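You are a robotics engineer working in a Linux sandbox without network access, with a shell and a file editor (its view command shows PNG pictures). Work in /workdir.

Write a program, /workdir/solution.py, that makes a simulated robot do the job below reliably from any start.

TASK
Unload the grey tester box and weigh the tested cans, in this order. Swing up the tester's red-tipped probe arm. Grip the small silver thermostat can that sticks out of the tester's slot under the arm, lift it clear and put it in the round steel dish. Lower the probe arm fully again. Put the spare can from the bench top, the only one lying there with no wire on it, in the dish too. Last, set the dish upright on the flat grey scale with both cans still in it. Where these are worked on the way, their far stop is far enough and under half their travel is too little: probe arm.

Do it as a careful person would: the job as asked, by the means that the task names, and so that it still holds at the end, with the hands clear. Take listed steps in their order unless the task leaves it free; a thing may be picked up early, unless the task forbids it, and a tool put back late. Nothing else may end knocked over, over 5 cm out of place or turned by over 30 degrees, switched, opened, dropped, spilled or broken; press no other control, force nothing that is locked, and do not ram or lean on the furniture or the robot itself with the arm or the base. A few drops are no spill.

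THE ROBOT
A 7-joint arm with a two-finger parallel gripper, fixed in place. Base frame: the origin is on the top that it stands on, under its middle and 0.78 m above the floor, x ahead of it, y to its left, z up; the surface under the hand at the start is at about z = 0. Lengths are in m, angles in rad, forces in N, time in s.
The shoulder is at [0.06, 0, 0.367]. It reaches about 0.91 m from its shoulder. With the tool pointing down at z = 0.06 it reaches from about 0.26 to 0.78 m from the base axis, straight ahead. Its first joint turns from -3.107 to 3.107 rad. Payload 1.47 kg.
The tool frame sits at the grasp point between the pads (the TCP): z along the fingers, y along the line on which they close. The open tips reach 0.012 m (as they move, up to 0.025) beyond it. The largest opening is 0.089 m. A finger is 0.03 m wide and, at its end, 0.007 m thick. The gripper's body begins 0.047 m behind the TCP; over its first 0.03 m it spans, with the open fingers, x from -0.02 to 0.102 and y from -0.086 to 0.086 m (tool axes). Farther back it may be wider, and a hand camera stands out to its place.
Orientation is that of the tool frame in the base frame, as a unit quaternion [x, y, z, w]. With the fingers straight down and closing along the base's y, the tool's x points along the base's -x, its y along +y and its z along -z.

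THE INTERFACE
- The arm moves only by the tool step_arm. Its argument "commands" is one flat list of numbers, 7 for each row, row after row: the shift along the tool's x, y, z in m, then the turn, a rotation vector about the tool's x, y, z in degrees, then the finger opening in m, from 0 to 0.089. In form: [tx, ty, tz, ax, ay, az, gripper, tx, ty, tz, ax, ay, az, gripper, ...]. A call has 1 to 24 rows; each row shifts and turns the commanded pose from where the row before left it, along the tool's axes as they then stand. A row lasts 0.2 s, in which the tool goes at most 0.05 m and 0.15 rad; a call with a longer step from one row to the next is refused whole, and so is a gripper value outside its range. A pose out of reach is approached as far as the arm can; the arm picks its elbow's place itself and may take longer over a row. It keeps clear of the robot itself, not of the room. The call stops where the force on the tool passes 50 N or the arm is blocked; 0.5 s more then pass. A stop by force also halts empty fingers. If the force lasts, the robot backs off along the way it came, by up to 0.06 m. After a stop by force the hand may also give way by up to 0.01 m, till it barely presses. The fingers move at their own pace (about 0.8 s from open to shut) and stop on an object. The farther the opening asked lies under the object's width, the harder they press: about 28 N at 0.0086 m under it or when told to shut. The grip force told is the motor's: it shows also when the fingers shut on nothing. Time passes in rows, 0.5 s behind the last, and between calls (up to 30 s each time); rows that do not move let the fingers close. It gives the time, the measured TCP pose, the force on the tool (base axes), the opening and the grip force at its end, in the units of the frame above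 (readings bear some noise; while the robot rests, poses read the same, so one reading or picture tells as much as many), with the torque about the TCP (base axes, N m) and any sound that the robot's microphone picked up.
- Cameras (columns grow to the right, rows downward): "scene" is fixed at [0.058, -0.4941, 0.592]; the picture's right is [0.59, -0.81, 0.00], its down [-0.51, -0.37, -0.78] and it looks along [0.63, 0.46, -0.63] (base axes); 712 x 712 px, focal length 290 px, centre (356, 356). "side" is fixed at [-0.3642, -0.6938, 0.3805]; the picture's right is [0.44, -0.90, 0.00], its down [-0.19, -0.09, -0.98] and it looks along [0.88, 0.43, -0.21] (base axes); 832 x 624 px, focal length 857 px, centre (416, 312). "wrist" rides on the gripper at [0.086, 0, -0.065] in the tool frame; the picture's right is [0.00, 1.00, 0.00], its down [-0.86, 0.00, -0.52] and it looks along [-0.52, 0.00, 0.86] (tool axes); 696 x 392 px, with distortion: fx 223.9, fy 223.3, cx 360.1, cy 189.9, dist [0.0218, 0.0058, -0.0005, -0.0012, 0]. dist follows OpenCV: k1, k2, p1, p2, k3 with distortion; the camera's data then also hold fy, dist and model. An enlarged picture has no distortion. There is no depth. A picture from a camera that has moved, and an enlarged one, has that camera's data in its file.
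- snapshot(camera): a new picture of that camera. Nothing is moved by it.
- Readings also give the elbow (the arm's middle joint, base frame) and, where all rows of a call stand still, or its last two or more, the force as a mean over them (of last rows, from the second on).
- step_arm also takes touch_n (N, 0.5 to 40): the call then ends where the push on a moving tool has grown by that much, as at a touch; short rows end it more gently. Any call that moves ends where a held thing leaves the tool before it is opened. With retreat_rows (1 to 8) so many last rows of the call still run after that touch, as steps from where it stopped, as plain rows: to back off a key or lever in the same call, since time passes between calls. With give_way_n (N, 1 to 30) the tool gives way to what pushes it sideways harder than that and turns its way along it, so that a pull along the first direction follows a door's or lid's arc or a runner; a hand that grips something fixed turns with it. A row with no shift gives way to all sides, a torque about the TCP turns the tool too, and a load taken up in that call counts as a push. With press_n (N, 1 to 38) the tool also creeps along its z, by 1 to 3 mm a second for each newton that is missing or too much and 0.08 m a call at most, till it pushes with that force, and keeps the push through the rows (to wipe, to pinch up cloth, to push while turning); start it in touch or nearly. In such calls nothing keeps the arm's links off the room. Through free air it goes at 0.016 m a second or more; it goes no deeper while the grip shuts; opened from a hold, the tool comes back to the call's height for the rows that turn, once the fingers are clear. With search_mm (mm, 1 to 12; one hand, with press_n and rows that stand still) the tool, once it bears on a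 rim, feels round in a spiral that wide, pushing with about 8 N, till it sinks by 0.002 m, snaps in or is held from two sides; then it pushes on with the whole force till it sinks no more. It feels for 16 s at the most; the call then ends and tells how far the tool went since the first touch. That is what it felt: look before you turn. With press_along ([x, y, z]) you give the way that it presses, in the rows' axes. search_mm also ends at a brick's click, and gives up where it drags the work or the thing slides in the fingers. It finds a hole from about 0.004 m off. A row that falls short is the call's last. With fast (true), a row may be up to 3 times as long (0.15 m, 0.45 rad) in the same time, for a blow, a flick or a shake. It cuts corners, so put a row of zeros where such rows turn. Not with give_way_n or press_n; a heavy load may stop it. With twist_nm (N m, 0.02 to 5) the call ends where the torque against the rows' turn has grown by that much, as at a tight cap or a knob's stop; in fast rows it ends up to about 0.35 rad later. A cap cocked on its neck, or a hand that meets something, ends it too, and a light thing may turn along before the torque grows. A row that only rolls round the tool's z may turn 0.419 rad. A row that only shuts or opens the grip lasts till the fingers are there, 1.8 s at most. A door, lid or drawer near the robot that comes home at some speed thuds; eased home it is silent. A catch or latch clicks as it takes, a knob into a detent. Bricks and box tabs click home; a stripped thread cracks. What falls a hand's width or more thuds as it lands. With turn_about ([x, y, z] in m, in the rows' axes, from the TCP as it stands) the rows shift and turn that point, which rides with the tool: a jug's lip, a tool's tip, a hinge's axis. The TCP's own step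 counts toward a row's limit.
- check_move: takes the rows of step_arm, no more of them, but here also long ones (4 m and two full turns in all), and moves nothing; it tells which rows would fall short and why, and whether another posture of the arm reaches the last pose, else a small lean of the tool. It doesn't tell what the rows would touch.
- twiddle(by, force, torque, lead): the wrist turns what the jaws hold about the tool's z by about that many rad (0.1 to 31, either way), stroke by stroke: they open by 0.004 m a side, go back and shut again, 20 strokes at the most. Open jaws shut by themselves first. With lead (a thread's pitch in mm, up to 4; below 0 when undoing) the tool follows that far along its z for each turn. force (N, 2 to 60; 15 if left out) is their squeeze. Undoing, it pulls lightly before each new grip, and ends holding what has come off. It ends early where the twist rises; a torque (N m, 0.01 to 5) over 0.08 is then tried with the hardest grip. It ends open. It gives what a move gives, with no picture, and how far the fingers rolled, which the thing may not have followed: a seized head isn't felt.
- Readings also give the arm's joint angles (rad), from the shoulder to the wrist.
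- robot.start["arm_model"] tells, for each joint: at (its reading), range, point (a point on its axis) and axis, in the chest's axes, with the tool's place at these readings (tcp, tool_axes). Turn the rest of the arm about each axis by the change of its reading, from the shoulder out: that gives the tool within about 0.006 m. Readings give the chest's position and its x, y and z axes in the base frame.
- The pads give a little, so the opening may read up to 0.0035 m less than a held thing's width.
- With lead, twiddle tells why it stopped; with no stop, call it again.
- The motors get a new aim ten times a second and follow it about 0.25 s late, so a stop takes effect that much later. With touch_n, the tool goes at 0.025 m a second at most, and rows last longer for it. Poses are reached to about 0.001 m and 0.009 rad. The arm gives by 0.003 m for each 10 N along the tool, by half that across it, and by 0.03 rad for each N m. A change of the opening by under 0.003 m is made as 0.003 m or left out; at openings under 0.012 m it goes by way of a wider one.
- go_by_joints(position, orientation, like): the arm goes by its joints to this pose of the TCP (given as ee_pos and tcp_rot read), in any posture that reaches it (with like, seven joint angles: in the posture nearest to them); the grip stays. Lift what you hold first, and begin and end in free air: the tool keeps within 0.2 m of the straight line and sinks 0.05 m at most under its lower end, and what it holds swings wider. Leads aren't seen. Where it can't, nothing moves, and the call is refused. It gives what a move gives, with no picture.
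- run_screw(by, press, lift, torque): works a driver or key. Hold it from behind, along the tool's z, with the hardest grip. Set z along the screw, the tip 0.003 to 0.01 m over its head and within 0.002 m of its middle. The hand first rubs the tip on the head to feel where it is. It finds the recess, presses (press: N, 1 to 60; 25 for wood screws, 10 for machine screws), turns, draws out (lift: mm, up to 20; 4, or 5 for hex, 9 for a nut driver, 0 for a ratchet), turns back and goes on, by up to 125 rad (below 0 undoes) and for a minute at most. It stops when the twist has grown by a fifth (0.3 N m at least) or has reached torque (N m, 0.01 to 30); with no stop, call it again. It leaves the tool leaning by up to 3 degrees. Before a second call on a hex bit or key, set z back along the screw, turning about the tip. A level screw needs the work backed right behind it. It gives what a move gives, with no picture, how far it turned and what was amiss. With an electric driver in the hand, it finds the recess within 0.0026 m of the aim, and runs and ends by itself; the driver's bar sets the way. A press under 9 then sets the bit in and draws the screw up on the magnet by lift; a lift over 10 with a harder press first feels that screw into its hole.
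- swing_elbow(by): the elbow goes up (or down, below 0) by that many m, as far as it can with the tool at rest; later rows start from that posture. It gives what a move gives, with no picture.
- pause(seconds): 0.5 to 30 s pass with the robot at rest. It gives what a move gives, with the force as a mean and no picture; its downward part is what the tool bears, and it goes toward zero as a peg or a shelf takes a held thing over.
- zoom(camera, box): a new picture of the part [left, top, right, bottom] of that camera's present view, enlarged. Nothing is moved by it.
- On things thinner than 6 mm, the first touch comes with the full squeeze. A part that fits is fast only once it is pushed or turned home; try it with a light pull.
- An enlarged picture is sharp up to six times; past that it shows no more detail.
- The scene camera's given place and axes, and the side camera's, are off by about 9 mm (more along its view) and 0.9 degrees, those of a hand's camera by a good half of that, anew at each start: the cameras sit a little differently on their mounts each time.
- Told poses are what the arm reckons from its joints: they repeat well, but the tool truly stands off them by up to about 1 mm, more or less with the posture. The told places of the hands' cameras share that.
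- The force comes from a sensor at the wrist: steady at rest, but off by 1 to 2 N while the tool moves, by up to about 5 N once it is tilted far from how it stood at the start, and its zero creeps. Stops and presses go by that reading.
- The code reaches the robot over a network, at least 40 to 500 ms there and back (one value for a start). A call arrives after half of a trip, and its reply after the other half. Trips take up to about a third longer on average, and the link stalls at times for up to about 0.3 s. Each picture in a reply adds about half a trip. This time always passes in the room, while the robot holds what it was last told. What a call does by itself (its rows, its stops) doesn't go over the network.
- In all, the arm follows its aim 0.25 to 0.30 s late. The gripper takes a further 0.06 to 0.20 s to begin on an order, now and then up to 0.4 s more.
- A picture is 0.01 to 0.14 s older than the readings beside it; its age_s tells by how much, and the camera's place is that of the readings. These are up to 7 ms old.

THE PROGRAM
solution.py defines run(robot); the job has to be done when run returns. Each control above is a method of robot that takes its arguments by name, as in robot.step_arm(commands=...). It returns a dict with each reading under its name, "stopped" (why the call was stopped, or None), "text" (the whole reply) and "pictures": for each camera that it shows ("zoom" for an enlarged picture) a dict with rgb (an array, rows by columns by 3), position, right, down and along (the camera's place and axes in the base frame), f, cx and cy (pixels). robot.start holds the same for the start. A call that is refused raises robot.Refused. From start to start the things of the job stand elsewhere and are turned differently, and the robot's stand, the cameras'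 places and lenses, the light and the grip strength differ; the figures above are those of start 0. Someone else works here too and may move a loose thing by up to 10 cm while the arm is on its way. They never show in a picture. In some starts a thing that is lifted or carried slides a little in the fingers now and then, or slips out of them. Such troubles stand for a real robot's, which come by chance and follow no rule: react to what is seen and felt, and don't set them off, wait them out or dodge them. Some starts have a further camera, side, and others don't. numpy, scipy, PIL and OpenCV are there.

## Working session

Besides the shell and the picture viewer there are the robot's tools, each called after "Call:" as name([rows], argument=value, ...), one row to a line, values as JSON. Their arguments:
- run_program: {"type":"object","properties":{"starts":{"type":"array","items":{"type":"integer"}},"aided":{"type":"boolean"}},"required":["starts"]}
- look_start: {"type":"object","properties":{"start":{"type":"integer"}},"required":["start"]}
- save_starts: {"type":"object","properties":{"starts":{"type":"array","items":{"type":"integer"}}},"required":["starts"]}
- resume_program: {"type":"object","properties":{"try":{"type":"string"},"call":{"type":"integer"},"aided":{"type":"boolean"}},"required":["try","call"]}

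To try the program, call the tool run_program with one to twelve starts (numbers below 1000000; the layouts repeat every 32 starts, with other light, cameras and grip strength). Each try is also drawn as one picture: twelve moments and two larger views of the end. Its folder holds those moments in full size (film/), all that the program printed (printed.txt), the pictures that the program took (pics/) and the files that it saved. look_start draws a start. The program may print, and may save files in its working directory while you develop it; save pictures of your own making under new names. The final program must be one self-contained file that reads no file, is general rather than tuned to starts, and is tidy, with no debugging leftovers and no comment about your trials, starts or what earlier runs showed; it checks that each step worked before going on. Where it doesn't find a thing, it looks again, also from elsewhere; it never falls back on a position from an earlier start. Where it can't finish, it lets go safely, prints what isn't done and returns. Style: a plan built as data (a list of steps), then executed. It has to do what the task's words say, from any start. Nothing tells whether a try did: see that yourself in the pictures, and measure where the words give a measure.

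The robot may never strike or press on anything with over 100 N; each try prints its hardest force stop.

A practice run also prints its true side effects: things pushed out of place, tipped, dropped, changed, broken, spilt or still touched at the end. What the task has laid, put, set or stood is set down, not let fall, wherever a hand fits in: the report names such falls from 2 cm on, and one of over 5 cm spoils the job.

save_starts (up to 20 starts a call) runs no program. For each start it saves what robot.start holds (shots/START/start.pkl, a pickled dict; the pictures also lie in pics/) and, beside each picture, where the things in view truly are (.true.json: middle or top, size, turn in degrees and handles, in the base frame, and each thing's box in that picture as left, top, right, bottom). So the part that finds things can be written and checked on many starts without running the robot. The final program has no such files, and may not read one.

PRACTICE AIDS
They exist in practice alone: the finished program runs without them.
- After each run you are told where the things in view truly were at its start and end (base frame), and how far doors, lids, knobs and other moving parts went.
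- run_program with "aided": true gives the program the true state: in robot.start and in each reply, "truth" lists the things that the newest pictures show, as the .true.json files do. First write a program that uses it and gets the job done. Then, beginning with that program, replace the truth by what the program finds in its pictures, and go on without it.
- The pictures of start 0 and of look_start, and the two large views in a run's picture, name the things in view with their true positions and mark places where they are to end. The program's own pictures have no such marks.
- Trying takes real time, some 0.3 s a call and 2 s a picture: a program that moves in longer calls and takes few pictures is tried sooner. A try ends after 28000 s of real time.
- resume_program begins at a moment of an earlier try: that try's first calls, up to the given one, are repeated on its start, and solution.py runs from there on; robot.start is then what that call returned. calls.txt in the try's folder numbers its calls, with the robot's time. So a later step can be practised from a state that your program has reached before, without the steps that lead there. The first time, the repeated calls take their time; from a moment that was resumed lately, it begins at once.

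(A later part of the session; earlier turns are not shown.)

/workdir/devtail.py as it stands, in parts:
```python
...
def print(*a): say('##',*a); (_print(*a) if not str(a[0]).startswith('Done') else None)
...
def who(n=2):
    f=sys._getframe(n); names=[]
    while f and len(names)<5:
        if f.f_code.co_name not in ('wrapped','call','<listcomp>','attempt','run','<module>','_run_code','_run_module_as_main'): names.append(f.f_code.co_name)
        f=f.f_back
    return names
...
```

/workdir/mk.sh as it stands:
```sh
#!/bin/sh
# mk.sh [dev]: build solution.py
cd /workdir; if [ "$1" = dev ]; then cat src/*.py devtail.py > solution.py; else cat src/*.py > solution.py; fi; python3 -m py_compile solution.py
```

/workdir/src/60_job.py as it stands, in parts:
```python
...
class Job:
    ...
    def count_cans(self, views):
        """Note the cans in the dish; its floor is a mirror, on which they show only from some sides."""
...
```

```bash
cd /workdir
cut -c1-200 runs/010_start1/log.txt
```

```text
1 t1.9 <genexpr>/send/find_tester [460.7,30.0,529.8] F [0.0,0.2,0.3] T [-0.03,0.02,-0.01] g 0.0887  
  > 23 calibrate_on (True,[-0.5,0.3,0.3,-7.4,0.3,1.6],([626.1,299.1,0.0],np.float64(-0.22)))
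## Done: find the tester
  > 39 bare_cans ['[454.9,-77.6,0.0] 92 h0.018 s0.87','[581.3,275.5,0.0] 90 h0.018 s0.78','[581.0,219.4,0.0] 90 h0.018 s0.71','[370.5,229.4,0.0] 96 h0.018 s0.62','[604.1,332.2,0.0] -0 h0.018 s0.58']
## Done: look over the bench
  > 45 see_probe (np.float64(-3.5),[-3.0])
  > approach swing_probe 0 lean/roll [0.0,0.0,-110.0] q [0.4,0.6,-0.0,1.6,0.0,0.9,1.9]
51 t78.6 <genexpr>/send/feel [625.3,220.0,102.5] F [-0.2,0.3,0.4] T [-0.04,-0.02,0.0] g 0.0399  
52 t79.9 <genexpr>/send/grip [624.5,220.2,102.4] F [-2.3,0.1,0.6] T [-0.06,-0.13,-0.05] g 0.018  
53 t85.4 <genexpr>/send/swing_probe [624.8,279.9,173.5] F [-7.1,-3.3,5.2] T [-0.29,0.11,0.07] g 0.018  
54 t88.6 <genexpr>/send/swing_probe [624.9,320.9,169.1] F [-15.2,-15.3,8.9] T [-0.13,0.2,0.18] g 0.0177  
55 t90.8 <genexpr>/send/grip [624.8,320.9,169.1] F [-0.2,0.3,0.4] T [-0.04,-0.04,0.0] g 0.0364  
56 t92.2 <genexpr>/send/move [625.7,329.5,226.9] F [0.0,0.0,0.3] T [0.0,0.0,0.0] g 0.0364  
  > 62 see_probe (np.float64(100.0),[100.0])
## Done: swing up the probe arm
  > 73 count_cans []
  > 73 inspect_dish (True,'[343.3,25.7,0.0] 0 h0.042 s0.76','true [0.342,0.025,0.021] 12.0 tilt 0 err 1.5')
  > 81 cans_at ['[615.7,255.0,50.5] 0 h0.018 s0.88']
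  > 81 inspect_can ('[615.7,255.0,50.5] 0 h0.018 s0.88','true [0.615,0.255,0.06] 0.0 tilt 0 err 0.7')
  > approach pick_can 56 lean/roll [-12.0,-27.0,-24.0] q [0.5,0.5,-0.1,2.1,-1.2,0.2,1.6]
  > last look pick_can [0.7,-0.1,0.0] 0.88
88 t132.6 <genexpr>/send/move [590.1,255.2,106.4] F [0.2,1.3,-0.9] T [-0.17,-0.06,-0.1] g 0.0231  
89 t135.3 <genexpr>/send/feel [603.6,254.5,81.8] F [-0.8,0.9,-0.3] T [-0.18,-0.03,-0.09] g 0.0231  
90 t136.7 <genexpr>/send/grip [603.9,254.8,82.0] F [0.0,1.6,-0.9] T [-0.17,-0.06,-0.14] g 0.0092  
91 t138.4 <genexpr>/send/pick_can [603.8,255.1,105.8] F [0.5,1.4,-1.0] T [-0.17,-0.02,-0.09] g 0.0092  
92 t139.8 <genexpr>/send/move [584.0,255.5,141.2] F [0.4,1.2,-1.3] T [-0.15,-0.04,-0.09] g 0.0088  
  > approach lay_in_dish 44 lean/roll [-27.0,-13.0,-64.0] q [0.3,-0.0,0.0,2.9,-1.3,0.5,2.5]
  > last look lay_in_dish [0.9,-1.2,0.0] 0.62
97 t145.8 <genexpr>/send/move [350.3,22.6,80.0] F [-0.9,1.1,0.5] T [-0.1,-0.09,0.02] g 0.0088  
98 t149.3 <genexpr>/send/feel [351.3,22.9,44.9] F [-0.8,1.0,0.7] T [-0.07,-0.08,0.02] g 0.0088 stopped in row 14: the force on the tool changed by as much as was ask 
99 t150.5 <genexpr>/send/feel [351.1,22.8,44.9] F [-0.9,0.9,0.5] T [-0.08,-0.1,0.02] g 0.0088 stopped in row 2: the force on the tool changed by as much as was aske 
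100 t151.6 <genexpr>/send/grip [351.3,22.8,44.9] F [-0.8,1.0,0.7] T [-0.08,-0.08,0.02] g 0.0201  
101 t153.1 <genexpr>/send/move [349.8,22.6,114.6] F [-0.8,1.0,0.7] T [-0.09,-0.07,0.01] g 0.0201  
  > 111 count_cans ['[357.9,14.0,14.0] 120 h0.018 s0.88']
  > 111 inspect_dish (True,'[343.5,25.3,0.0] 0 h0.042 s0.76','true [0.342,0.025,0.021] 12.0 tilt 0 err 1.5')
## Done: put the tester's can in the dish
  > 117 see_probe (np.float64(100.0),[100.0])
  > approach swing_probe 0 lean/roll [0.0,0.0,-118.0] q [0.5,0.7,-0.0,1.3,0.0,1.1,2.1]
124 t189.3 <genexpr>/send/feel [626.4,326.9,167.5] F [-0.2,-0.1,0.5] T [0.01,-0.02,0.0] g 0.0399  
125 t190.9 <genexpr>/send/grip [624.9,327.0,167.7] F [-3.7,-0.8,2.0] T [-0.01,0.02,-0.08] g 0.0177  
126 t196.4 <genexpr>/send/swing_probe [624.6,242.1,143.8] F [-0.5,5.3,-1.7] T [0.2,-0.04,-0.05] g 0.018  
127 t199.5 <genexpr>/send/swing_probe [624.4,225.2,101.3] F [-1.5,5.5,0.5] T [0.13,0.17,-0.03] g 0.018  
128 t201.1 <genexpr>/send/grip [624.4,225.2,101.1] F [-0.3,0.4,0.3] T [-0.06,-0.04,0.0] g 0.036  
129 t202.5 <genexpr>/send/move [625.5,219.8,160.3] F [-0.3,0.0,0.2] T [0.0,-0.04,0.0] g 0.036  
  > 134 see_probe (np.float64(-4.0),[-3.0])
## Done: lower the probe arm
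  > 145 count_cans ['[358.1,14.0,14.0] 120 h0.018 s0.89']
  > 145 inspect_dish (True,'[343.5,25.3,0.0] 0 h0.042 s0.77','true [0.342,0.025,0.021] 12.0 tilt 0 err 1.5')
  > 153 cans_at ['[455.9,-78.7,0.0] 93 h0.018 s1.09','[442.3,-80.2,0.0] 92 h0.009 s0.61']
  > 153 inspect_can ('[455.9,-78.7,0.0] 93 h0.018 s1.09','true [0.455,-0.079,0.009] -87.0 tilt 0 err 1.0')
  > approach pick_can 0 lean/roll [0.0,0.0,-77.0] q [-0.2,0.3,0.0,2.5,-0.0,0.4,1.3]
  > last look pick_can [-0.1,-0.7,0.0] 0.96
159 t239.6 <genexpr>/send/move [456.2,-79.9,54.8] F [-0.2,0.1,0.7] T [-0.01,-0.03,0.0] g 0.0228  
160 t242.3 <genexpr>/send/feel [455.5,-79.4,27.4] F [-0.1,0.2,0.5] T [-0.04,-0.01,0.01] g 0.0228  
161 t243.7 <genexpr>/send/grip [455.5,-79.4,27.4] F [-0.1,0.4,0.7] T [-0.07,-0.01,0.0] g 0.0088  
162 t245.4 <genexpr>/send/pick_can [455.7,-79.4,52.3] F [-0.3,0.2,0.2] T [-0.03,-0.03,0.0] g 0.0088  
163 t246.8 <genexpr>/send/move [455.5,-79.1,91.8] F [-0.1,0.1,0.3] T [-0.02,-0.01,-0.01] g 0.0088  
  > approach lay_in_dish 1 lean/roll [0.0,0.0,-65.0] q [0.1,-0.1,0.0,3.0,0.0,0.3,1.2]
  > last look lay_in_dish [-0.9,-0.4,0.0] 0.53
168 t253.6 <genexpr>/send/move [322.3,44.8,75.9] F [-0.5,0.2,0.5] T [-0.03,-0.07,0.0] g 0.0088  
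169 t257.1 <genexpr>/send/feel [322.3,44.8,41.1] F [-0.2,0.2,1.7] T [0.01,-0.02,0.01] g 0.0088 stopped in row 14: the force on the tool changed by as much as was ask 
170 t258.3 <genexpr>/send/feel [322.3,44.8,41.1] F [-0.2,0.2,0.4] T [-0.03,-0.03,0.01] g 0.0088 stopped in row 2: the force on the tool changed by as much as was aske 
171 t259.4 <genexpr>/send/grip [322.3,44.7,41.0] F [-0.3,0.1,0.5] T [-0.02,-0.04,0.01] g 0.0201  
172 t261.0 <genexpr>/send/move [322.0,45.2,111.3] F [-0.5,0.3,0.1] T [-0.06,-0.06,0.01] g 0.0201  
  > 181 count_cans ['[358.1,13.9,14.0] 120 h0.018 s0.90','[323.5,45.4,14.0] 123 h0.018 s0.80']
  > 181 inspect_dish (True,'[343.6,25.5,0.0] 0 h0.042 s0.77','true [0.342,0.025,0.021] 12.0 tilt 0 err 1.7')
## Done: put the spare can in the dish
  > 190 inspect_scale (np.True_,'[738.6,35.7,0.0] -0 h0.018 s1.01','true [0.738,0.035,0.009] 0.0 tilt 0 err 0.9')
  > 199 count_cans ['[357.9,13.9,14.0] 120 h0.018 s0.88','[323.6,45.3,14.0] 123 h0.018 s0.80']
  > 199 inspect_dish (True,'[343.5,25.3,0.0] 0 h0.042 s0.76','true [0.342,0.025,0.021] 12.0 tilt 0 err 1.5')
  > approach carry_dish 1 lean/roll [23.0,5.0,12.0] q [-0.3,0.1,-0.1,2.7,0.7,0.7,-1.0]
  > last look carry_dish [-0.9,-0.7,0.0] 0.64
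205 t305.8 <genexpr>/send/move [342.3,-62.0,73.2] F [0.5,-0.1,-0.3] T [0.02,0.08,0.04] g 0.0304  
206 t308.9 <genexpr>/send/feel [342.8,-47.8,42.4] F [0.7,-0.2,-0.4] T [0.04,0.09,0.04] g 0.0304  
207 t311.2 <genexpr>/send/grip [342.7,-48.9,41.6] F [0.6,-0.1,-0.2] T [-0.21,0.09,0.04] g 0.006  
208 t313.3 <genexpr>/send/carry_dish [343.0,-48.4,93.0] F [0.3,-0.2,-3.6] T [-0.18,0.03,0.01] g 0.006  
209 t319.1 <genexpr>/send/carry_dish [739.0,-19.0,92.7] F [0.4,-0.1,-3.8] T [-0.17,0.06,0.02] g 0.006  
210 ELBOW [0.3469,-0.046,0.429]
210 t322.4 <genexpr>/send/feel [739.2,-18.5,58.6] F [-0.5,-0.2,-0.8] T [-0.17,0.11,0.07] g 0.006  
211 ELBOW [0.348,-0.0459,0.4268]
211 t324.4 <genexpr>/send/grip [739.1,-18.6,56.5] F [0.4,-0.3,-0.4] T [0.06,0.06,0.02] g 0.026  
212 t326.1 <genexpr>/send/move [739.1,-47.2,120.4] F [0.3,-0.3,-0.5] T [0.07,0.05,0.01] g 0.026  
  > 221 inspect_scale (np.True_,'[738.6,35.9,0.0] -0 h0.018 s0.97','true [0.738,0.035,0.009] 0.0 tilt 0 err 1.1')
  > 229 count_cans ['[719.5,76.1,32.0] 123 h0.018 s0.97','[754.0,44.5,32.0] 121 h0.018 s0.82']
  > 229 inspect_dish (True,'[738.8,56.1,18.0] 0 h0.042 s0.81','true [0.739,0.056,0.039] 13.0 tilt 0 err 0.2')
## Done: set the dish on the scale
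## Done: move the hand clear
cpu 70.30244877
```

View /workdir/runs/010_start1/film.png

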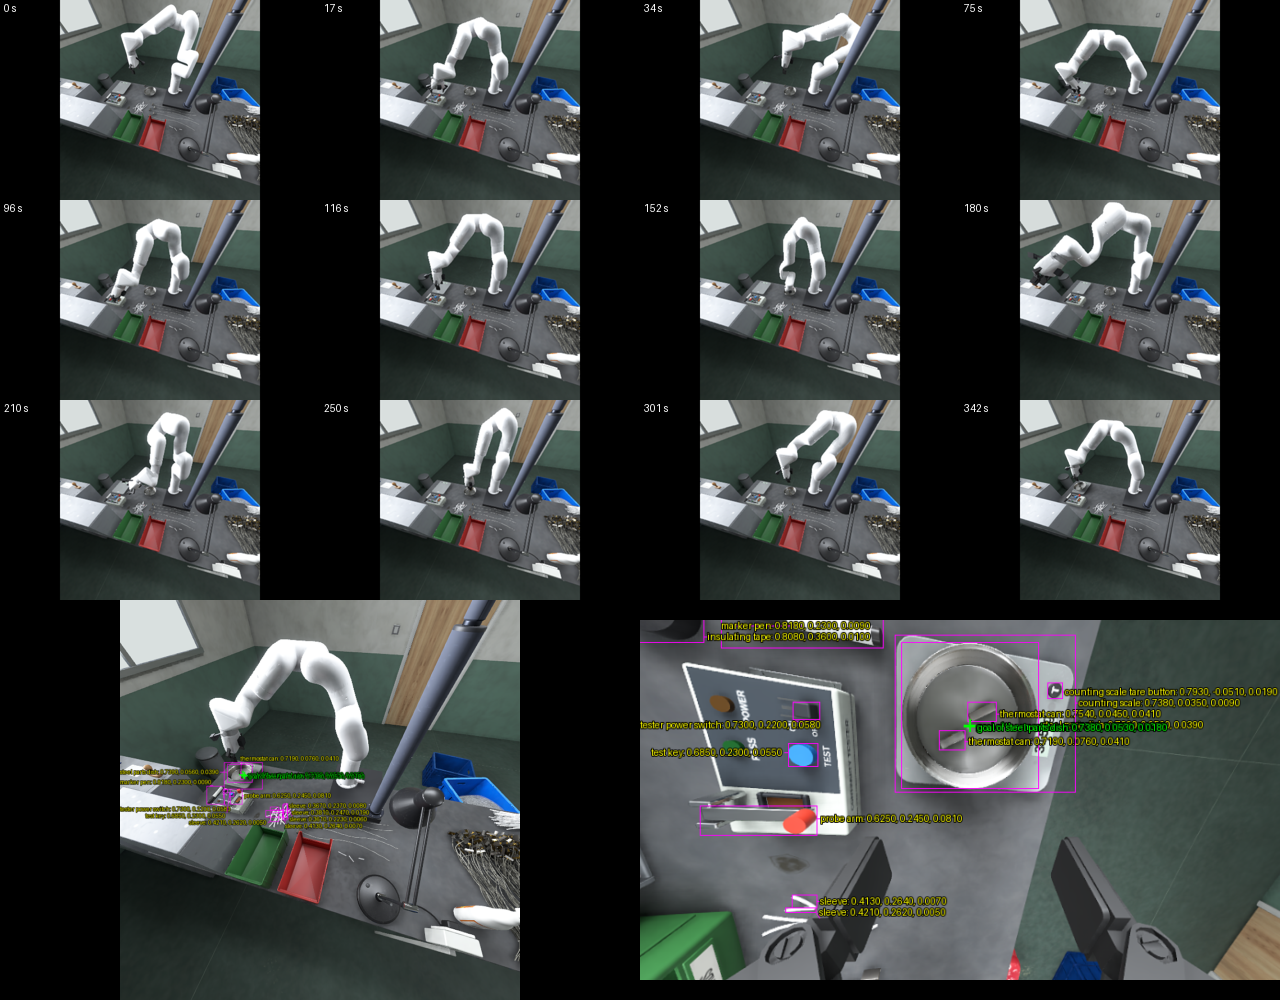

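```bash
cd /workdir && cat > rs.py <<'E'
"""rs.py NNN : short summary of dev logs"""
import sys,glob,re,numpy as np
for f in sorted(glob.glob(f'runs/{sys.argv[1]}_*/log.txt'),key=lambda f:int(re.findall(r'start(\d+)',f)[0])):
    L=open(f).read().split('\n'); print('=====',f.split('/')[1],L[-2][:9]); F=[]; ex=[]
    for l in L:
        m=re.search(r'^(\d+) t\S+ (\S+) \S+ F (\[.*?\])',l)
        if m: F.append((round(float(np.linalg.norm(eval(m[3])))),int(m[1]),m[2].split('/')[-1]))
        if l.startswith('## ') and 'Done:' not in l or re.match(r'\d+ (REFUSED|POSTURE|check)',l) or (m and re.search(r"\['|stopped(?! in row \d+: the force on the tool changed)",l)): print('  ',l[:230])
        if 'calibrate_on' in l and 'False' in l or 'inspect_' in l and re.search('False|None',l): print('  ',l[:150])
        if 'last look' in l: ex.append(l.split()[3][:3]+l.split()[-1]+('' if np.abs(eval(l.split()[4])).max()<2.5 else l.split()[4]))
    print('   F',sorted(F)[::-1][:3],' '.join(ex))
    print('   counts',[re.findall(r' s(\d\.\d+)',l) for l in L if 'count_cans' in l].__repr__().replace("'",'').replace(' ',''),'err',max([float(x) for l in L for x in re.findall(r'err (\d+\.\d)',l)]+[0]))
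E
sed -i "s/('wrapped','call','<listcomp>',/('wrapped','call','<listcomp>','<genexpr>','send',/" devtail.py; ./mk.sh dev
```

```text
(no output)
```

Call:
run_program(starts=[0,2,4,5,6,11], aided=true)

```text
start 0: the program ran to its end; ended at 564 s after 351 calls; force stops 0; side effects: none; picture: runs/011_start0/film.png
truly, at the start (base frame, m): probe arm middle [0.651, -0.375, 0.081], turned to -3.0 degrees (shut -3.0, open 100.0); thermostat can middle [0.651, -0.361, 0.06], turned -45.0 degrees; steel parts dish middle [0.491, -0.428, 0.021], turned -127.0 degrees; thermostat can middle [0.248, -0.127, 0.009], turned -10.0 degrees; counting scale pan top [0.593, -0.588, 0.018], turned -45.0 degrees; red parts bin middle [0.484, 0.144, 0.063], turned -45.0 degrees; thermostat middle [0.394, -0.05, 0.009], turned 54.0 degrees; thermostat middle [0.443, -0.051, 0.009], turned 37.0 degrees; sleeve offcut middle [0.315, 0.159, 0.002], turned -57.0 degrees; lead wire middle [0.282, 0.116, 0.002]; bench lamp middle [0.22, 0.305, 0.228], turned -45.0 degrees; sleeve offcut middle [0.291, 0.199, 0.002], turned -87.0 degrees; lead wire middle [0.232, 0.044, 0.002]; thermostat middle [0.407, -0.111, 0.009], turned 46.0 degrees; thermostat middle [0.352, -0.109, 0.009], turned 52.0 degrees; lead wire middle [0.221, 0.106, 0.002]
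truly, at the end (base frame, m): probe arm middle [0.651, -0.375, 0.081], turned to -3.0 degrees (shut -3.0, open 100.0); thermostat can middle [0.481, -0.442, 0.023], turned -45.0 degrees; steel parts dish middle [0.491, -0.428, 0.021], turned -127.0 degrees; thermostat can middle [0.248, -0.127, 0.009], turned -10.0 degrees; counting scale pan top [0.593, -0.588, 0.018], turned -45.0 degrees; sleeve middle [0.518, -0.218, 0.005], turned -137.0 degrees; sleeve middle [0.479, -0.201, 0.019], turned -28.0 degrees; sleeve middle [0.514, -0.211, 0.007], turned -8.0 degrees; sleeve middle [0.526, -0.183, 0.005], turned -139.0 degrees; sleeve middle [0.488, -0.18, 0.011], turned 68.0 degrees; sleeve middle [0.503, -0.171, 0.009], turned -74.0 degrees; sleeve middle [0.462, -0.198, 0.008], turned -122.0 degrees; sleeve middle [0.514, -0.171, 0.006], turned -137.0 degrees; sleeve middle [0.493, -0.177, 0.006], turned -134.0 degrees; sleeve middle [0.448, -0.204, 0.006], turned 59.0 degrees; test key middle [0.682, -0.428, 0.055], slid to -0.0 (shut 0.0, open 0.004)
truly, parts that move: probe arm turns from -3 (shut) to 100 (open) degrees: -3 at the start, -3 to 100 on the way, -3 at the end; top left small parts cabinet drawer slides from 0 (shut) to 125 (open) mm: 0 at the start, 0 to 0 on the way, 0 at the end; second left small parts cabinet drawer slides from 0 (shut) to 125 (open) mm: 0 at the start, 0 to 0 on the way, 0 at the end; top second small parts cabinet drawer slides from 0 (shut) to 125 (open) mm: 0 at the start, 0 to 0 on the way, 0 at the end; test key slides from 0 (shut) to 4 (open) mm: -0 at the start, -0 to -0 on the way, -0 at the end; top third small parts cabinet drawer slides from 0 (shut) to 125 (open) mm: 0 at the start, 0 to 0 on the way, 0 at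 the end; tester power switch slides from 0 (shut) to 18 (open) mm: 0 at the start, 0 to 0 on the way, 0 at the end; second second small parts cabinet drawer slides from 0 (shut) to 125 (open) mm: 0 at the start, 0 to 0 on the way, 0 at the end
put the spare can in the dish: no clear pose is in reach
put the spare can in the dish: no clear pose is in reach
put the spare can in the dish: no clear pose is in reach
put the spare can in the dish: no clear pose is in reach
put the spare can in the dish: no clear pose is in reach
put the spare can in the dish: no clear pose is in reach
Not done: put the spare can in the dish; set the dish on the scale

start 2: the program ran to its end; ended at 337 s after 227 calls; force stops 0; side effects: none; picture: runs/011_start2/film.png
truly, at the start (base frame, m): probe arm middle [0.58, -0.304, 0.081], turned to -3.0 degrees (shut -3.0, open 100.0); thermostat can middle [0.58, -0.29, 0.06], turned -45.0 degrees; steel parts dish middle [0.336, -0.426, 0.021], turned -45.0 degrees; thermostat can middle [0.178, -0.165, 0.009], turned -18.0 degrees; counting scale pan top [0.511, -0.506, 0.018], turned -45.0 degrees; thermostat middle [0.279, -0.087, 0.009], turned 47.0 degrees; sleeve middle [0.378, -0.133, 0.006], turned 59.0 degrees
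truly, at the end (base frame, m): probe arm middle [0.58, -0.304, 0.081], turned to -3.0 degrees (shut -3.0, open 100.0); thermostat can middle [0.526, -0.493, 0.041], turned -46.0 degrees; steel parts dish middle [0.512, -0.507, 0.039], turned -45.0 degrees; thermostat can middle [0.49, -0.524, 0.041], turned -18.0 degrees; counting scale pan top [0.511, -0.506, 0.018], turned -45.0 degrees; counting scale middle [0.498, -0.519, 0.009], turned -45.0 degrees; test key middle [0.612, -0.357, 0.055], slid to -0.0 (shut 0.0, open 0.004); tester power switch middle [0.637, -0.396, 0.058], slid to 0.0 (shut 0.0, open 0.018); counting scale tare button middle [0.476, -0.619, 0.019], slid to -0.0 (shut 0.0, open 0.002); marker pen middle [0.692, -0.437, 0.009], turned 45.0 degrees; sleeve middle [0.448, -0.147, 0.005], turned -137.0 degrees; sleeve middle [0.444, -0.14, 0.007], turned -8.0 degrees; sleeve middle [0.409, -0.13, 0.019], turned -28.0 degrees; insulating tape middle [0.777, -0.338, 0.01], turned -45.0 degrees; sleeve middle [0.391, -0.127, 0.008], turned -122.0 degrees; sleeve middle [0.378, -0.133, 0.006], turned 59.0 degrees
truly, parts that move: probe arm turns from -3 (shut) to 100 (open) degrees: -3 at the start, -3 to 100 on the way, -3 at the end; top left small parts cabinet drawer slides from 0 (shut) to 125 (open) mm: 0 at the start, 0 to 0 on the way, 0 at the end; top second small parts cabinet drawer slides from 0 (shut) to 125 (open) mm: 0 at the start, 0 to 0 on the way, 0 at the end; second left small parts cabinet drawer slides from 0 (shut) to 125 (open) mm: 0 at the start, 0 to 0 on the way, 0 at the end; second second small parts cabinet drawer slides from 0 (shut) to 125 (open) mm: 0 at the start, 0 to 0 on the way, 0 at the end; top third small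 parts cabinet drawer slides from 0 (shut) to 125 (open) mm: 0 at the start, 0 to 0 on the way, 0 at the end; third left small parts cabinet drawer slides from 0 (shut) to 125 (open) mm: 0 at the start, 0 to 0 on the way, 0 at the end; second third small parts cabinet drawer slides from 0 (shut) to 125 (open) mm: 0 at the start, 0 to 0 on the way, 0 at the end

start 4: the program ran to its end; ended at 371 s after 228 calls; force stops 0; side effects: none; picture: runs/011_start4/film.png
truly, at the start (base frame, m): probe arm middle [0.775, 0.245, 0.081], turned to -3.0 degrees (shut -3.0, open 100.0); thermostat can middle [0.765, 0.255, 0.06], turned 0.0 degrees; steel parts dish middle [0.599, -0.014, 0.021], turned 156.0 degrees; thermostat can middle [0.371, -0.026, 0.009], turned -25.0 degrees; counting scale pan top [0.847, 0.053, 0.018], turned 0.0 degrees; thermostat middle [0.409, 0.185, 0.009], turned 92.0 degrees
truly, at the end (base frame, m): probe arm middle [0.775, 0.245, 0.081], turned to -3.0 degrees (shut -3.0, open 100.0); thermostat can middle [0.86, 0.065, 0.041], turned -1.0 degrees; steel parts dish middle [0.848, 0.052, 0.039], turned 155.0 degrees; thermostat can middle [0.82, 0.054, 0.041], turned 5.0 degrees; counting scale pan top [0.847, 0.053, 0.018], turned 0.0 degrees; counting scale middle [0.847, 0.035, 0.009], turned 0.0 degrees; test key middle [0.835, 0.23, 0.055], slid to -0.0 (shut 0.0, open 0.004); tester power switch middle [0.88, 0.22, 0.058], slid to 0.0 (shut 0.0, open 0.018); counting scale tare button middle [0.902, -0.051, 0.019], slid to -0.0 (shut 0.0, open 0.002); marker pen middle [0.927, 0.23, 0.009], turned 90.0 degrees; sleeve middle [0.571, 0.262, 0.005], turned -92.0 degrees; sleeve middle [0.563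, 0.264, 0.007], turned 37.0 degrees; sleeve middle [0.531, 0.247, 0.019], turned 17.0 degrees; sleeve middle [0.517, 0.237, 0.008], turned -77.0 degrees; sleeve middle [0.511, 0.223, 0.006], turned 104.0 degrees; sleeve middle [0.522, 0.268, 0.011], turned 113.0 degrees
truly, parts that move: probe arm turns from -3 (shut) to 100 (open) degrees: -3 at the start, -3 to 100 on the way, -3 at the end; test key slides from 0 (shut) to 4 (open) mm: -0 at the start, -0 to -0 on the way, -0 at the end; top left small parts cabinet drawer slides from 0 (shut) to 125 (open) mm: 0 at the start, 0 to 0 on the way, 0 at the end; tester power switch slides from 0 (shut) to 18 (open) mm: 0 at the start, 0 to 0 on the way, 0 at the end; top second small parts cabinet drawer slides from 0 (shut) to 125 (open) mm: 0 at the start, 0 to 0 on the way, 0 at the end; second left small parts cabinet drawer slides from 0 (shut) to 125 (open) mm: 0 at the start, 0 to 0 on the way, 0 at the end; second second small parts cabinet drawer slides from 0 (shut) to 125 (open) mm: 0 at the start, 0 to 0 on the way, 0 at the end; counting scale tare button slides from 0 (shut) to 2 (open) mm: -0 at the start, -0 to -0 on the way, -0 at the end

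start 5: the program ran to its end; ended at 4 s after 2 calls; force stops 0; side effects: none; picture: runs/011_start5/film.png
truly, at the start (base frame, m): probe arm middle [0.525, 0.195, 0.081], turned to -3.0 degrees (shut -3.0, open 100.0); thermostat can middle [0.506, 0.232, 0.059], turned -162.0 degrees; steel parts dish middle [0.363, -0.014, 0.021], turned 117.0 degrees; thermostat can middle [0.336, 0.114, 0.009], turned 91.0 degrees; counting scale pan top [0.67, -0.051, 0.018], turned 0.0 degrees; test key middle [0.585, 0.18, 0.055], slid to -0.0 (shut 0.0, open 0.004); tester power switch middle [0.63, 0.17, 0.058], slid to 0.0 (shut 0.0, open 0.018); counting scale middle [0.67, -0.069, 0.009], turned 0.0 degrees; sleeve middle [0.281, 0.197, 0.019], turned 17.0 degrees; sleeve middle [0.321, 0.212, 0.005], turned -92.0 degrees; sleeve middle [0.261, 0.173, 0.006], turned 104.0 degrees; sleeve middle [0.313, 0.214, 0.007], turned 37.0 degrees; sleeve middle [0.267, 0.187, 0.008], turned -77.0 degrees; sleeve middle [0.272, 0.218, 0.011], turned 113.0 degrees; counting scale tare button middle [0.725, -0.155, 0.019], slid to -0.0 (shut 0.0, open 0.002); sleeve middle [0.257, 0.204, 0.002], turned -111.0 degrees
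truly, at the end (base frame, m): probe arm middle [0.525, 0.195, 0.081], turned to -3.0 degrees (shut -3.0, open 100.0); thermostat can middle [0.506, 0.232, 0.059], turned -162.0 degrees; steel parts dish middle [0.363, -0.014, 0.021], turned 117.0 degrees; thermostat can middle [0.336, 0.114, 0.009], turned 91.0 degrees; counting scale pan top [0.67, -0.051, 0.018], turned 0.0 degrees
truly, parts that move: probe arm turns from -3 (shut) to 100 (open) degrees: -3 at the start, -3 to -3 on the way, -3 at the end; test key slides from 0 (shut) to 4 (open) mm: -0 at the start, -0 to -0 on the way, -0 at the end; tester power switch slides from 0 (shut) to 18 (open) mm: 0 at the start, 0 to 0 on the way, 0 at the end; counting scale tare button slides from 0 (shut) to 2 (open) mm: -0 at the start, -0 to -0 on the way, -0 at the end
find the tester: no clear pose is in reach
find the tester: no clear pose is in reach
Not done: find the tester; look over the bench; swing up the probe arm; put the tester's can in the dish; lower the probe arm; put the spare can in the dish; set the dish on the scale

start 6: the program ran to its end; ended at 635 s after 381 calls; force stops 0; side effects: none; picture: runs/011_start6/film.png
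truly, at the start (base frame, m): probe arm middle [0.625, 0.195, 0.081], turned to -3.0 degrees (shut -3.0, open 100.0); thermostat can middle [0.615, 0.205, 0.06], turned 0.0 degrees; steel parts dish middle [0.495, -0.051, 0.021], turned -12.0 degrees; thermostat can middle [0.24, 0.046, 0.009], turned -61.0 degrees; counting scale pan top [0.729, 0.003, 0.018], turned 0.0 degrees; thermostat middle [0.259, 0.135, 0.009], turned 92.0 degrees; thermostat middle [0.226, 0.173, 0.009], turned 97.0 degrees; lead wire middle [0.025, 0.129, 0.002]; lead wire middle [-0.007, 0.159, 0.002]; lead wire middle [0.033, 0.195, 0.002]; thermostat middle [0.266, 0.209, 0.009], turned 91.0 degrees; thermostat middle [0.214, 0.243, 0.009], turned 99.0 degrees; sleeve middle [0.361, 0.173, 0.006], turned 104.0 degrees; sleeve middle [0.339, 0.197, 0.002], turned 62.0 degrees; thermostat middle [0.249, 0.277, 0.009], turned 82.0 degrees; lead wire middle [-0.019, 0.232, 0.002]
truly, at the end (base frame, m): probe arm middle [0.625, 0.195, 0.081], turned to -3.0 degrees (shut -3.0, open 100.0); thermostat can middle [0.724, 0.017, 0.041], turned -5.0 degrees; steel parts dish middle [0.728, -0.001, 0.039], turned -14.0 degrees; thermostat can middle [0.727, -0.02, 0.041], turned -94.0 degrees; counting scale pan top [0.729, 0.003, 0.018], turned 0.0 degrees; counting scale middle [0.729, -0.015, 0.009], turned 0.0 degrees; test key middle [0.685, 0.18, 0.055], slid to -0.0 (shut 0.0, open 0.004); tester power switch middle [0.73, 0.17, 0.058], slid to 0.0 (shut 0.0, open 0.018); counting scale tare button middle [0.784, -0.101, 0.019], slid to -0.0 (shut 0.0, open 0.002); marker pen middle [0.809, 0.18, 0.009], turned 90.0 degrees; sleeve middle [0.421, 0.212, 0.005], turned -92.0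 degrees; sleeve middle [0.413, 0.214, 0.007], turned 37.0 degrees; insulating tape middle [0.799, 0.31, 0.01], turned 0.0 degrees; sleeve middle [0.381, 0.197, 0.019], turned 17.0 degrees; sleeve middle [0.367, 0.187, 0.008], turned -77.0 degrees; sleeve middle [0.361, 0.173, 0.006], turned 104.0 degrees
truly, parts that move: probe arm turns from -3 (shut) to 100 (open) degrees: -3 at the start, -3 to 100 on the way, -3 at the end; test key slides from 0 (shut) to 4 (open) mm: -0 at the start, -0 to -0 on the way, -0 at the end; tester power switch slides from 0 (shut) to 18 (open) mm: 0 at the start, 0 to 0 on the way, 0 at the end; top second small parts cabinet drawer slides from 0 (shut) to 125 (open) mm: 0 at the start, 0 to 0 on the way, 0 at the end; top left small parts cabinet drawer slides from 0 (shut) to 125 (open) mm: 0 at the start, 0 to 0 on the way, 0 at the end; top third small parts cabinet drawer slides from 0 (shut) to 125 (open) mm: 0 at the start, 0 to 0 on the way, 0 at the end; second second small parts cabinet drawer slides from 0 (shut) to 125 (open) mm: 0 at the start, 0 to 0 on the way, 0 at the end; second left small parts cabinet drawer slides from 0 (shut) to 125 (open) mm: 0 at the start, 0 to 0 on the way, 0 at the end
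put the tester's can in the dish: it slipped out of the fingers
put the tester's can in the dish: it slipped out of the fingers

start 11: the program ran to its end; ended at 52 s after 42 calls; force stops 0; side effects: none; picture: runs/011_start11/film.png
truly, at the start (base frame, m): probe arm middle [0.525, 0.245, 0.081], turned to -3.0 degrees (shut -3.0, open 100.0); thermostat can middle [0.515, 0.255, 0.06], turned 0.0 degrees; steel parts dish middle [0.302, -0.034, 0.021], turned -167.0 degrees; thermostat can middle [0.535, 0.13, 0.009], turned -25.0 degrees; counting scale pan top [0.67, 0.093, 0.018], turned 0.0 degrees; test key middle [0.585, 0.23, 0.055], slid to -0.0 (shut 0.0, open 0.004); counting scale middle [0.67, 0.075, 0.009], turned 0.0 degrees; tester power switch middle [0.63, 0.22, 0.058], slid to 0.0 (shut 0.0, open 0.018); counting scale tare button middle [0.725, -0.011, 0.019], slid to -0.0 (shut 0.0, open 0.002); sleeve middle [0.321, 0.262, 0.005], turned -92.0 degrees; sleeve middle [0.281, 0.247, 0.019], turned 17.0 degrees; sleeve middle [0.313, 0.264, 0.007], turned 37.0 degrees; sleeve middle [0.261, 0.223, 0.006], turned 104.0 degrees; sleeve middle [0.267, 0.237, 0.008], turned -77.0 degrees; sleeve middle [0.272, 0.268, 0.011], turned 113.0 degrees
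truly, at the end (base frame, m): probe arm middle [0.525, 0.245, 0.081], turned to -3.0 degrees (shut -3.0, open 100.0); thermostat can middle [0.515, 0.255, 0.06], turned 0.0 degrees; steel parts dish middle [0.302, -0.034, 0.021], turned -167.0 degrees; thermostat can middle [0.535, 0.13, 0.009], turned -25.0 degrees; counting scale pan top [0.67, 0.093, 0.018], turned 0.0 degrees; sleeve middle [0.281, 0.247, 0.019], turned 17.0 degrees; sleeve middle [0.261, 0.223, 0.006], turned 104.0 degrees; sleeve middle [0.267, 0.237, 0.008], turned -77.0 degrees; thermostat middle [0.159, 0.185, 0.009], turned 92.0 degrees; sleeve middle [0.321, 0.262, 0.005], turned -92.0 degrees; sleeve middle [0.272, 0.268, 0.011], turned 113.0 degrees; sleeve middle [0.313, 0.264, 0.007], turned 37.0 degrees; sleeve middle [0.257, 0.254, 0.002], turned -111.0 degrees; sleeve middle [0.239, 0.247, 0.002], turned 62.0 degrees; sleeve middle [0.274, 0.273, 0.006], turned -89.0 degrees; sleeve middle [0.277, 0.285, 0.009], turned -29.0 degrees
truly, parts that move: probe arm turns from -3 (shut) to 100 (open) degrees: -3 at the start, -3 to -3 on the way, -3 at the end; test key slides from 0 (shut) to 4 (open) mm: -0 at the start, -0 to -0 on the way, -0 at the end; tester power switch slides from 0 (shut) to 18 (open) mm: 0 at the start, 0 to 0 on the way, 0 at the end; counting scale tare button slides from 0 (shut) to 2 (open) mm: -0 at the start, -0 to -0 on the way, -0 at the end; top second small parts cabinet drawer slides from 0 (shut) to 125 (open) mm: 0 at the start, 0 to 0 on the way, 0 at the end; top third small parts cabinet drawer slides from 0 (shut) to 125 (open) mm: 0 at the start, 0 to 0 on the way, 0 at the end; top left small parts cabinet drawer slides from 0 (shut) to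 125 (open) mm: 0 at the start, 0 to 0 on the way, 0 at the end; top right small parts cabinet drawer slides from 0 (shut) to 125 (open) mm: 0 at the start, 0 to 0 on the way, 0 at the end
swing up the probe arm: no clear pose is in reach
swing up the probe arm: no clear pose is in reach
swing up the probe arm: no clear pose is in reach
swing up the probe arm: no clear pose is in reach
Not done: swing up the probe arm; put the tester's can in the dish; lower the probe arm; put the spare can in the dish; set the dish on the scale
```

```bash
cd /workdir
python3 rs.py 011 | awk '!seen[substr($0,8,60)]++' | head -70
```

```text
===== 011_start0 cpu 279.9
     > 156 inspect_can (None,None)
   ## put the spare can in the dish: no clear pose is in reach
     > 190 inspect_can (None,None)
     > 224 inspect_can (None,None)
     > 258 inspect_can (None,None)
     > 292 inspect_can (None,None)
     > 326 inspect_can (None,None)
     > 342 inspect_can (None,None)
   ## Not done: put the spare can in the dish; set the dish on the scale
   F [(5, 62, 'swing_probe'), (3, 131, 'swing_probe'), (3, 130, 'swing_probe')] pic0.9 lay0.65
   counts [[],[0.68],[0.71],[0.71],[0.72],[0.72],[0.73],[0.73]] err 205.8
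===== 011_start2 cpu 81.63
   31 REFUSED go_by_joints ['swing','cross_to','approach','approach','look'] it found no way there; nothing moved
   64 POSTURE [-0.7,0.02,-0.06,2.7,0.22,-0.09,-0.3] [-0.525,0.017,-0.239,2.702,0.187,-0.093,-0.271]
   113 POSTURE [-0.42,0.07,-0.0,2.91,0.13,-0.69,-0.23] [-0.579,0.072,0.171,2.909,0.159,-0.691,-0.257]
   135 POSTURE [-0.74,0.02,-0.03,2.7,0.22,-0.09,-0.3] [-0.578,0.019,-0.182,2.7,0.22,-0.094,-0.3]
   136 POSTURE [-1.06,-0.04,-0.03,2.49,0.32,0.52,-0.38] [-0.75,-0.038,-0.346,2.485,0.295,0.515,-0.361]
   140 POSTURE [-0.93,-0.06,-0.01,2.53,-0.25,0.46,0.09] [-0.721,-0.065,-0.222,2.532,-0.283,0.461,0.117]
   F [(18, 54, 'swing_probe'), (6, 126, 'swing_probe'), (6, 125, 'swing_probe')] pic0.93 lay0.7 pic1.03 lay0.53 car0.75[-3.2,-1.2,0.0]
   counts [[],[0.87],[0.84],[0.86,0.79],[0.86,0.83],[0.76,0.71]] err 2.1
===== 011_start4 cpu 77.25
   F [(16, 58, 'swing_probe'), (8, 57, 'swing_probe'), (6, 127, 'swing_probe')] pic0.91 lay0.69 pic1.05 lay0.63 car0.71[1.2,-3.1,0.0]
   counts [[],[0.90],[0.88],[0.90,0.69],[0.88,0.69],[0.97,0.82]] err 1.9
===== 011_start5 cpu 2.614
   ## find the tester: no clear pose is in reach
   ## Not done: find the tester; look over the bench; swing up the probe arm; put the tester's can in the dish; lower the probe arm; put the spare can in the dish; set the dish on the scale
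   F [(0, 2, 'find_tester'), (0, 1, 'find_tester')] 
   counts [] err 0
===== 011_start6 cpu 277.8
   90 t126.7 move/pick_can/put_can [586.8,203.0,132.1] F [-0.4,-0.3,-0.8] T [0.05,-0.12,0.03] g 0.0 stopped in row 3: the held thing left the tool; the commanded pose is  
   ## put the tester's can in the dish: it slipped out of the fingers
   127 POSTURE [0.44,-0.04,0.02,2.18,-0.14,0.8,0.14] [0.281,-0.044,0.171,2.182,-0.124,0.794,0.133]
   148 t258.7 move/pick_can/put_can [588.4,204.8,143.5] F [0.1,0.0,-0.9] T [0.0,-0.03,0.0] g 0.0 stopped in row 2: the held thing left the tool; the commanded pose is  
   184 POSTURE [0.44,-0.04,0.02,2.17,-0.14,0.8,0.14] [0.216,-0.037,0.237,2.171,-0.127,0.796,0.134]
   F [(17, 147, 'unload_tester'), (15, 89, 'unload_tester'), (15, 53, 'swing_probe')] pic0.93 pic0.93 pic0.96 lay0.64 lay0.65 pic0.92 lay0.7 car0.64
   counts [[],[],[],[],[0.85],[0.80],[0.85,0.84],[0.84,0.84],[0.88,0.64]] err 3.9
===== 011_start11 cpu 26.01
   ## swing up the probe arm: no clear pose is in reach
   ## Not done: swing up the probe arm; put the tester's can in the dish; lower the probe arm; put the spare can in the dish; set the dish on the scale
   F [(0, 1, 'find_tester')] 
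```

```bash
cd /workdir && sed -n '/Done: swing up/,/Done: put the tester/p' runs/011_start6/log.txt | grep -v "count_cans\|inspect_dish" | cut -c1-230; echo; sed -n '/Done: lower/,/## put/p' runs/011_start0/log.txt | cut -c1-200; grep -h "bare_cans" runs/011_start0/log.txt | head -1;  cat runs/011_start11/log.txt | cut -c1-200
```

```text
## Done: swing up the probe arm
  > 79 cans_at ['[614.4,203.2,50.5] 0 h0.018 s0.92','[625.5,188.6,50.5] -0 h0.009 s0.61']
  > 79 inspect_can ('[614.4,203.2,50.5] 0 h0.018 s0.92','true [0.615,0.205,0.06] 0.0 tilt 0 err 1.9')
  > approach pick_can 56 lean/roll [-10.0,-28.0,-20.0] q [0.4,0.4,-0.1,2.2,-1.3,0.1,1.6]
  > last look pick_can [0.0,0.1,0.0] 0.93
86 t120.1 move/pick_can/put_can [587.8,203.6,105.6] F [0.2,0.0,-0.4] T [0.02,-0.04,0.01] g 0.0232  
87 t122.8 feel/pick_can/put_can [602.1,202.8,81.7] F [0.2,0.0,-0.5] T [0.01,-0.04,0.02] g 0.0232  
88 t124.0 grip/pick_can/put_can [602.3,204.0,81.7] F [0.4,2.6,-0.6] T [0.06,-0.06,-0.02] g 0.0091  
89 t125.6 pick_can/put_can/unload_tester [601.6,203.6,99.2] F [5.2,4.5,-12.9] T [0.14,-0.09,-0.03] g 0.0091  
90 t126.7 move/pick_can/put_can [586.8,203.0,132.1] F [-0.4,-0.3,-0.8] T [0.05,-0.12,0.03] g 0.0 stopped in row 3: the held thing left the tool; the commanded pose is  
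## put the tester's can in the dish: it slipped out of the fingers
91 t128.2 grip/stand_clear [586.5,203.1,131.7] F [0.0,-0.1,-0.3] T [0.03,-0.04,0.01] g 0.0301  
92 t129.6 stand_clear [546.2,203.3,200.9] F [-0.2,0.0,-0.5] T [0.03,-0.07,0.01] g 0.0301  
127 POSTURE [0.44,-0.04,0.02,2.18,-0.14,0.8,0.14] [0.281,-0.044,0.171,2.182,-0.124,0.794,0.133]
  > 130 bare_cans ['[617.5,203.6,50.5] -2 h0.018 s0.96','[578.3,176.7,0.0] 90 h0.018 s0.86','[647.9,298.0,0.0] 93 h0.009 s0.80','[660.7,296.9,0.0] 90 h0.018 s0.73','[583.5,410.7,0.0] 89 h0.018 s0.72']
  > 138 cans_at ['[617.4,203.6,50.5] -3 h0.018 s0.78']
  > 138 inspect_can ('[617.4,203.6,50.5] -3 h0.018 s0.78','true [0.615,0.205,0.065] 0.0 tilt 18 err 2.8')
  > approach pick_can 123 lean/roll [-6.0,-14.0,-22.0] q [0.4,0.4,-0.0,2.1,-0.2,0.4,0.7]
  > last look pick_can [-0.4,0.1,0.0] 0.93
144 t252.1 move/pick_can/put_can [591.7,205.5,107.7] F [0.2,0.1,-0.7] T [0.0,-0.01,0.01] g 0.0227  
145 t254.8 feel/pick_can/put_can [598.6,204.3,80.7] F [0.2,0.0,-0.6] T [0.01,-0.02,0.01] g 0.0227  
146 t256.0 grip/pick_can/put_can [598.5,204.5,80.7] F [0.4,0.1,-0.5] T [0.03,-0.02,0.23] g 0.0091  
147 t257.7 pick_can/put_can/unload_tester [595.2,204.3,95.1] F [4.9,2.2,-15.7] T [0.1,0.11,0.11] g 0.0091  
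148 t258.7 move/pick_can/put_can [588.4,204.8,143.5] F [0.1,0.0,-0.9] T [0.0,-0.03,0.0] g 0.0 stopped in row 2: the held thing left the tool; the commanded pose is  
## put the tester's can in the dish: it slipped out of the fingers
149 t260.2 grip/stand_clear [588.7,204.9,143.7] F [0.1,-0.1,-0.7] T [0.02,-0.03,0.01] g 0.0301  
150 t261.6 stand_clear [567.5,205.9,220.5] F [0.4,-0.1,-0.7] T [0.01,0.0,0.01] g 0.0301  
184 POSTURE [0.44,-0.04,0.02,2.17,-0.14,0.8,0.14] [0.216,-0.037,0.237,2.171,-0.127,0.796,0.134]
  > 187 bare_cans ['[621.2,203.2,50.5] -2 h0.018 s0.89','[578.3,177.0,0.0] 90 h0.018 s0.83','[647.1,296.9,0.0] 93 h0.009 s0.80','[659.8,296.1,0.0] 90 h0.018 s0.74','[583.5,410.9,0.0] 89 h0.018 s0.73']
  > 195 cans_at ['[620.5,203.3,50.5] -3 h0.018 s0.70']
  > 195 inspect_can ('[620.5,203.3,50.5] -3 h0.018 s0.70','true [0.617,0.205,0.066] 0.0 tilt 26 err 3.9')
  > approach pick_can 125 lean/roll [-12.0,-28.0,-23.0] q [0.4,0.4,-0.1,2.2,-1.3,0.2,1.6]
  > last look pick_can [0.7,-0.1,0.0] 0.96
202 t377.4 move/pick_can/put_can [590.6,204.3,104.9] F [0.6,-0.4,-0.7] T [0.05,-0.02,0.04] g 0.0232  
203 t380.4 feel/pick_can/put_can [604.2,204.3,82.3] F [-0.2,-0.8,-0.1] T [0.08,-0.05,0.06] g 0.0232 stopped in row 10: the force on the tool changed by as much as was ask 
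204 t381.7 grip/pick_can/put_can [604.2,204.5,82.2] F [0.0,-0.2,-0.4] T [0.11,-0.06,0.16] g 0.0091  
205 t383.3 pick_can/put_can/unload_tester [603.0,203.7,105.4] F [-0.8,-0.9,-2.1] T [0.1,-0.19,0.07] g 0.0088  
206 t384.4 move/pick_can/put_can [583.5,204.9,141.4] F [-0.1,-0.3,-1.0] T [0.05,-0.1,0.03] g 0.0088  
  > approach lay_in_dish 0 lean/roll [0.0,-30.0,1.0] q [-0.1,0.3,0.0,2.8,-0.0,-0.5,-0.0]
  > last look lay_in_dish [-0.1,0.0,0.0] 0.64
212 t391.5 move/lay_in_dish/put_can [476.5,-33.7,80.3] F [-0.2,-0.5,-0.7] T [0.08,-0.08,0.05] g 0.0088  
213 t394.4 feel/lay_in_dish/put_can [477.4,-33.3,54.8] F [-0.1,-0.4,0.1] T [0.08,-0.07,0.06] g 0.0088 stopped in row 11: the force on the tool changed by as much as was ask 
214 t395.4 feel/lay_in_dish/put_can [477.3,-33.3,54.8] F [0.0,-0.3,-0.5] T [0.06,-0.07,0.04] g 0.0088 stopped in row 2: the force on the tool changed by as much as was aske 
215 t396.9 move/lay_in_dish/put_can [476.5,-33.3,115.5] F [0.0,-0.4,-0.6] T [0.06,-0.07,0.04] g 0.0088  
  > approach lay_in_dish 0 lean/roll [0.0,-30.0,1.0] q [-0.1,0.3,-0.0,2.8,-0.1,-0.5,0.0]
  > last look lay_in_dish [0.1,-0.1,0.0] 0.65
250 t465.3 move/lay_in_dish/put_can [476.8,-33.4,80.6] F [0.0,-0.7,-0.7] T [0.09,-0.08,0.06] g 0.0088  
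251 t468.1 feel/lay_in_dish/put_can [477.5,-33.3,55.0] F [-0.5,-0.7,0.0] T [0.08,-0.1,0.05] g 0.0088 stopped in row 11: the force on the tool changed by as much as was ask 
252 t469.2 feel/lay_in_dish/put_can [477.2,-33.3,55.0] F [-0.4,-0.7,-0.1] T [0.08,-0.1,0.05] g 0.0088 stopped in row 2: the force on the tool changed by as much as was aske 
253 t470.2 grip/let_go/lay_in_dish [477.3,-33.3,54.9] F [0.0,-0.6,-0.7] T [0.08,-0.09,0.05] g 0.02  
254 t471.6 move/lay_in_dish/put_can [475.8,-33.5,124.9] F [0.0,-0.6,-0.9] T [0.09,-0.09,0.05] g 0.02  
## Done: put the tester's can in the dish

## Done: lower the probe arm
  > 148 count_cans ['[480.8,-442.1,14.0] 135 h0.018 s0.71']
  > 148 inspect_dish (True,'[492.4,-428.4,0.0] 0 h0.042 s0.79','true [0.491,-0.428,0.021] -127.0 tilt 0 err 1.5')
  > 156 cans_at ['[644.4,-317.5,0.0] 45 h0.018 s0.67','[625.6,-336.2,0.0] 45 h0.018 s0.61']
  > 156 inspect_can (None,None)
  > 164 bare_cans ['[645.1,-316.8,0.0] 45 h0.018 s0.79','[607.7,-353.1,0.0] 45 h0.018 s0.77','[780.9,-185.2,0.0] 47 h0.018 s0.75','[683.8,-307.4,0.0] 137 h0.018 s0.62']
  > 172 cans_at ['[644.7,-317.4,0.0] 45 h0.018 s0.71','[630.1,-331.9,0.0] 45 h0.018 s0.65']
  > 172 inspect_can ('[644.7,-317.4,0.0] 45 h0.018 s0.71','true [0.481,-0.442,0.023] -45.0 tilt 0 err 205.7')
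## put the spare can in the dish: no clear pose is in reach
  > 47 bare_cans ['[640.3,-322.8,0.0] 45 h0.018 s0.82','[600.5,-362.2,0.0] 45 h0.018 s0.72','[248.1,-126.9,0.0] 169 h0.018 s0.71','[454.1,-206.3,0.0] 54 h0.018 s0.62','[694.7,-297.7,0.0] 134 h0.018 s0.56']
1 t2.0 find_tester [496.8,14.6,531.0] F [-0.3,-0.3,-0.2] T [0.04,-0.06,-0.01] g 0.0888  
  > 25 calibrate_on (True,[3.9,-2.4,8.7,-6.6,5.6,4.8],([525.9,299.6,0.0],np.float64(-0.04)))
## Done: find the tester
  > 42 bare_cans ['[535.3,130.7,0.0] 155 h0.018 s0.90','[480.6,219.1,0.0] 89 h0.018 s0.67','[478.5,274.8,0.0] 90 h0.018 s0.66','[498.9,332.8,0.0] 0 h0.018 s0.60','[159.6,185.7,0.0] 92 h0.018 s0.81']
## Done: look over the bench
## swing up the probe arm: no clear pose is in reach
## swing up the probe arm: no clear pose is in reach
## swing up the probe arm: no clear pose is in reach
## swing up the probe arm: no clear pose is in reach
## Not done: swing up the probe arm; put the tester's can in the dish; lower the probe arm; put the spare can in the dish; set the dish on the scale
cpu 26.010400976
```

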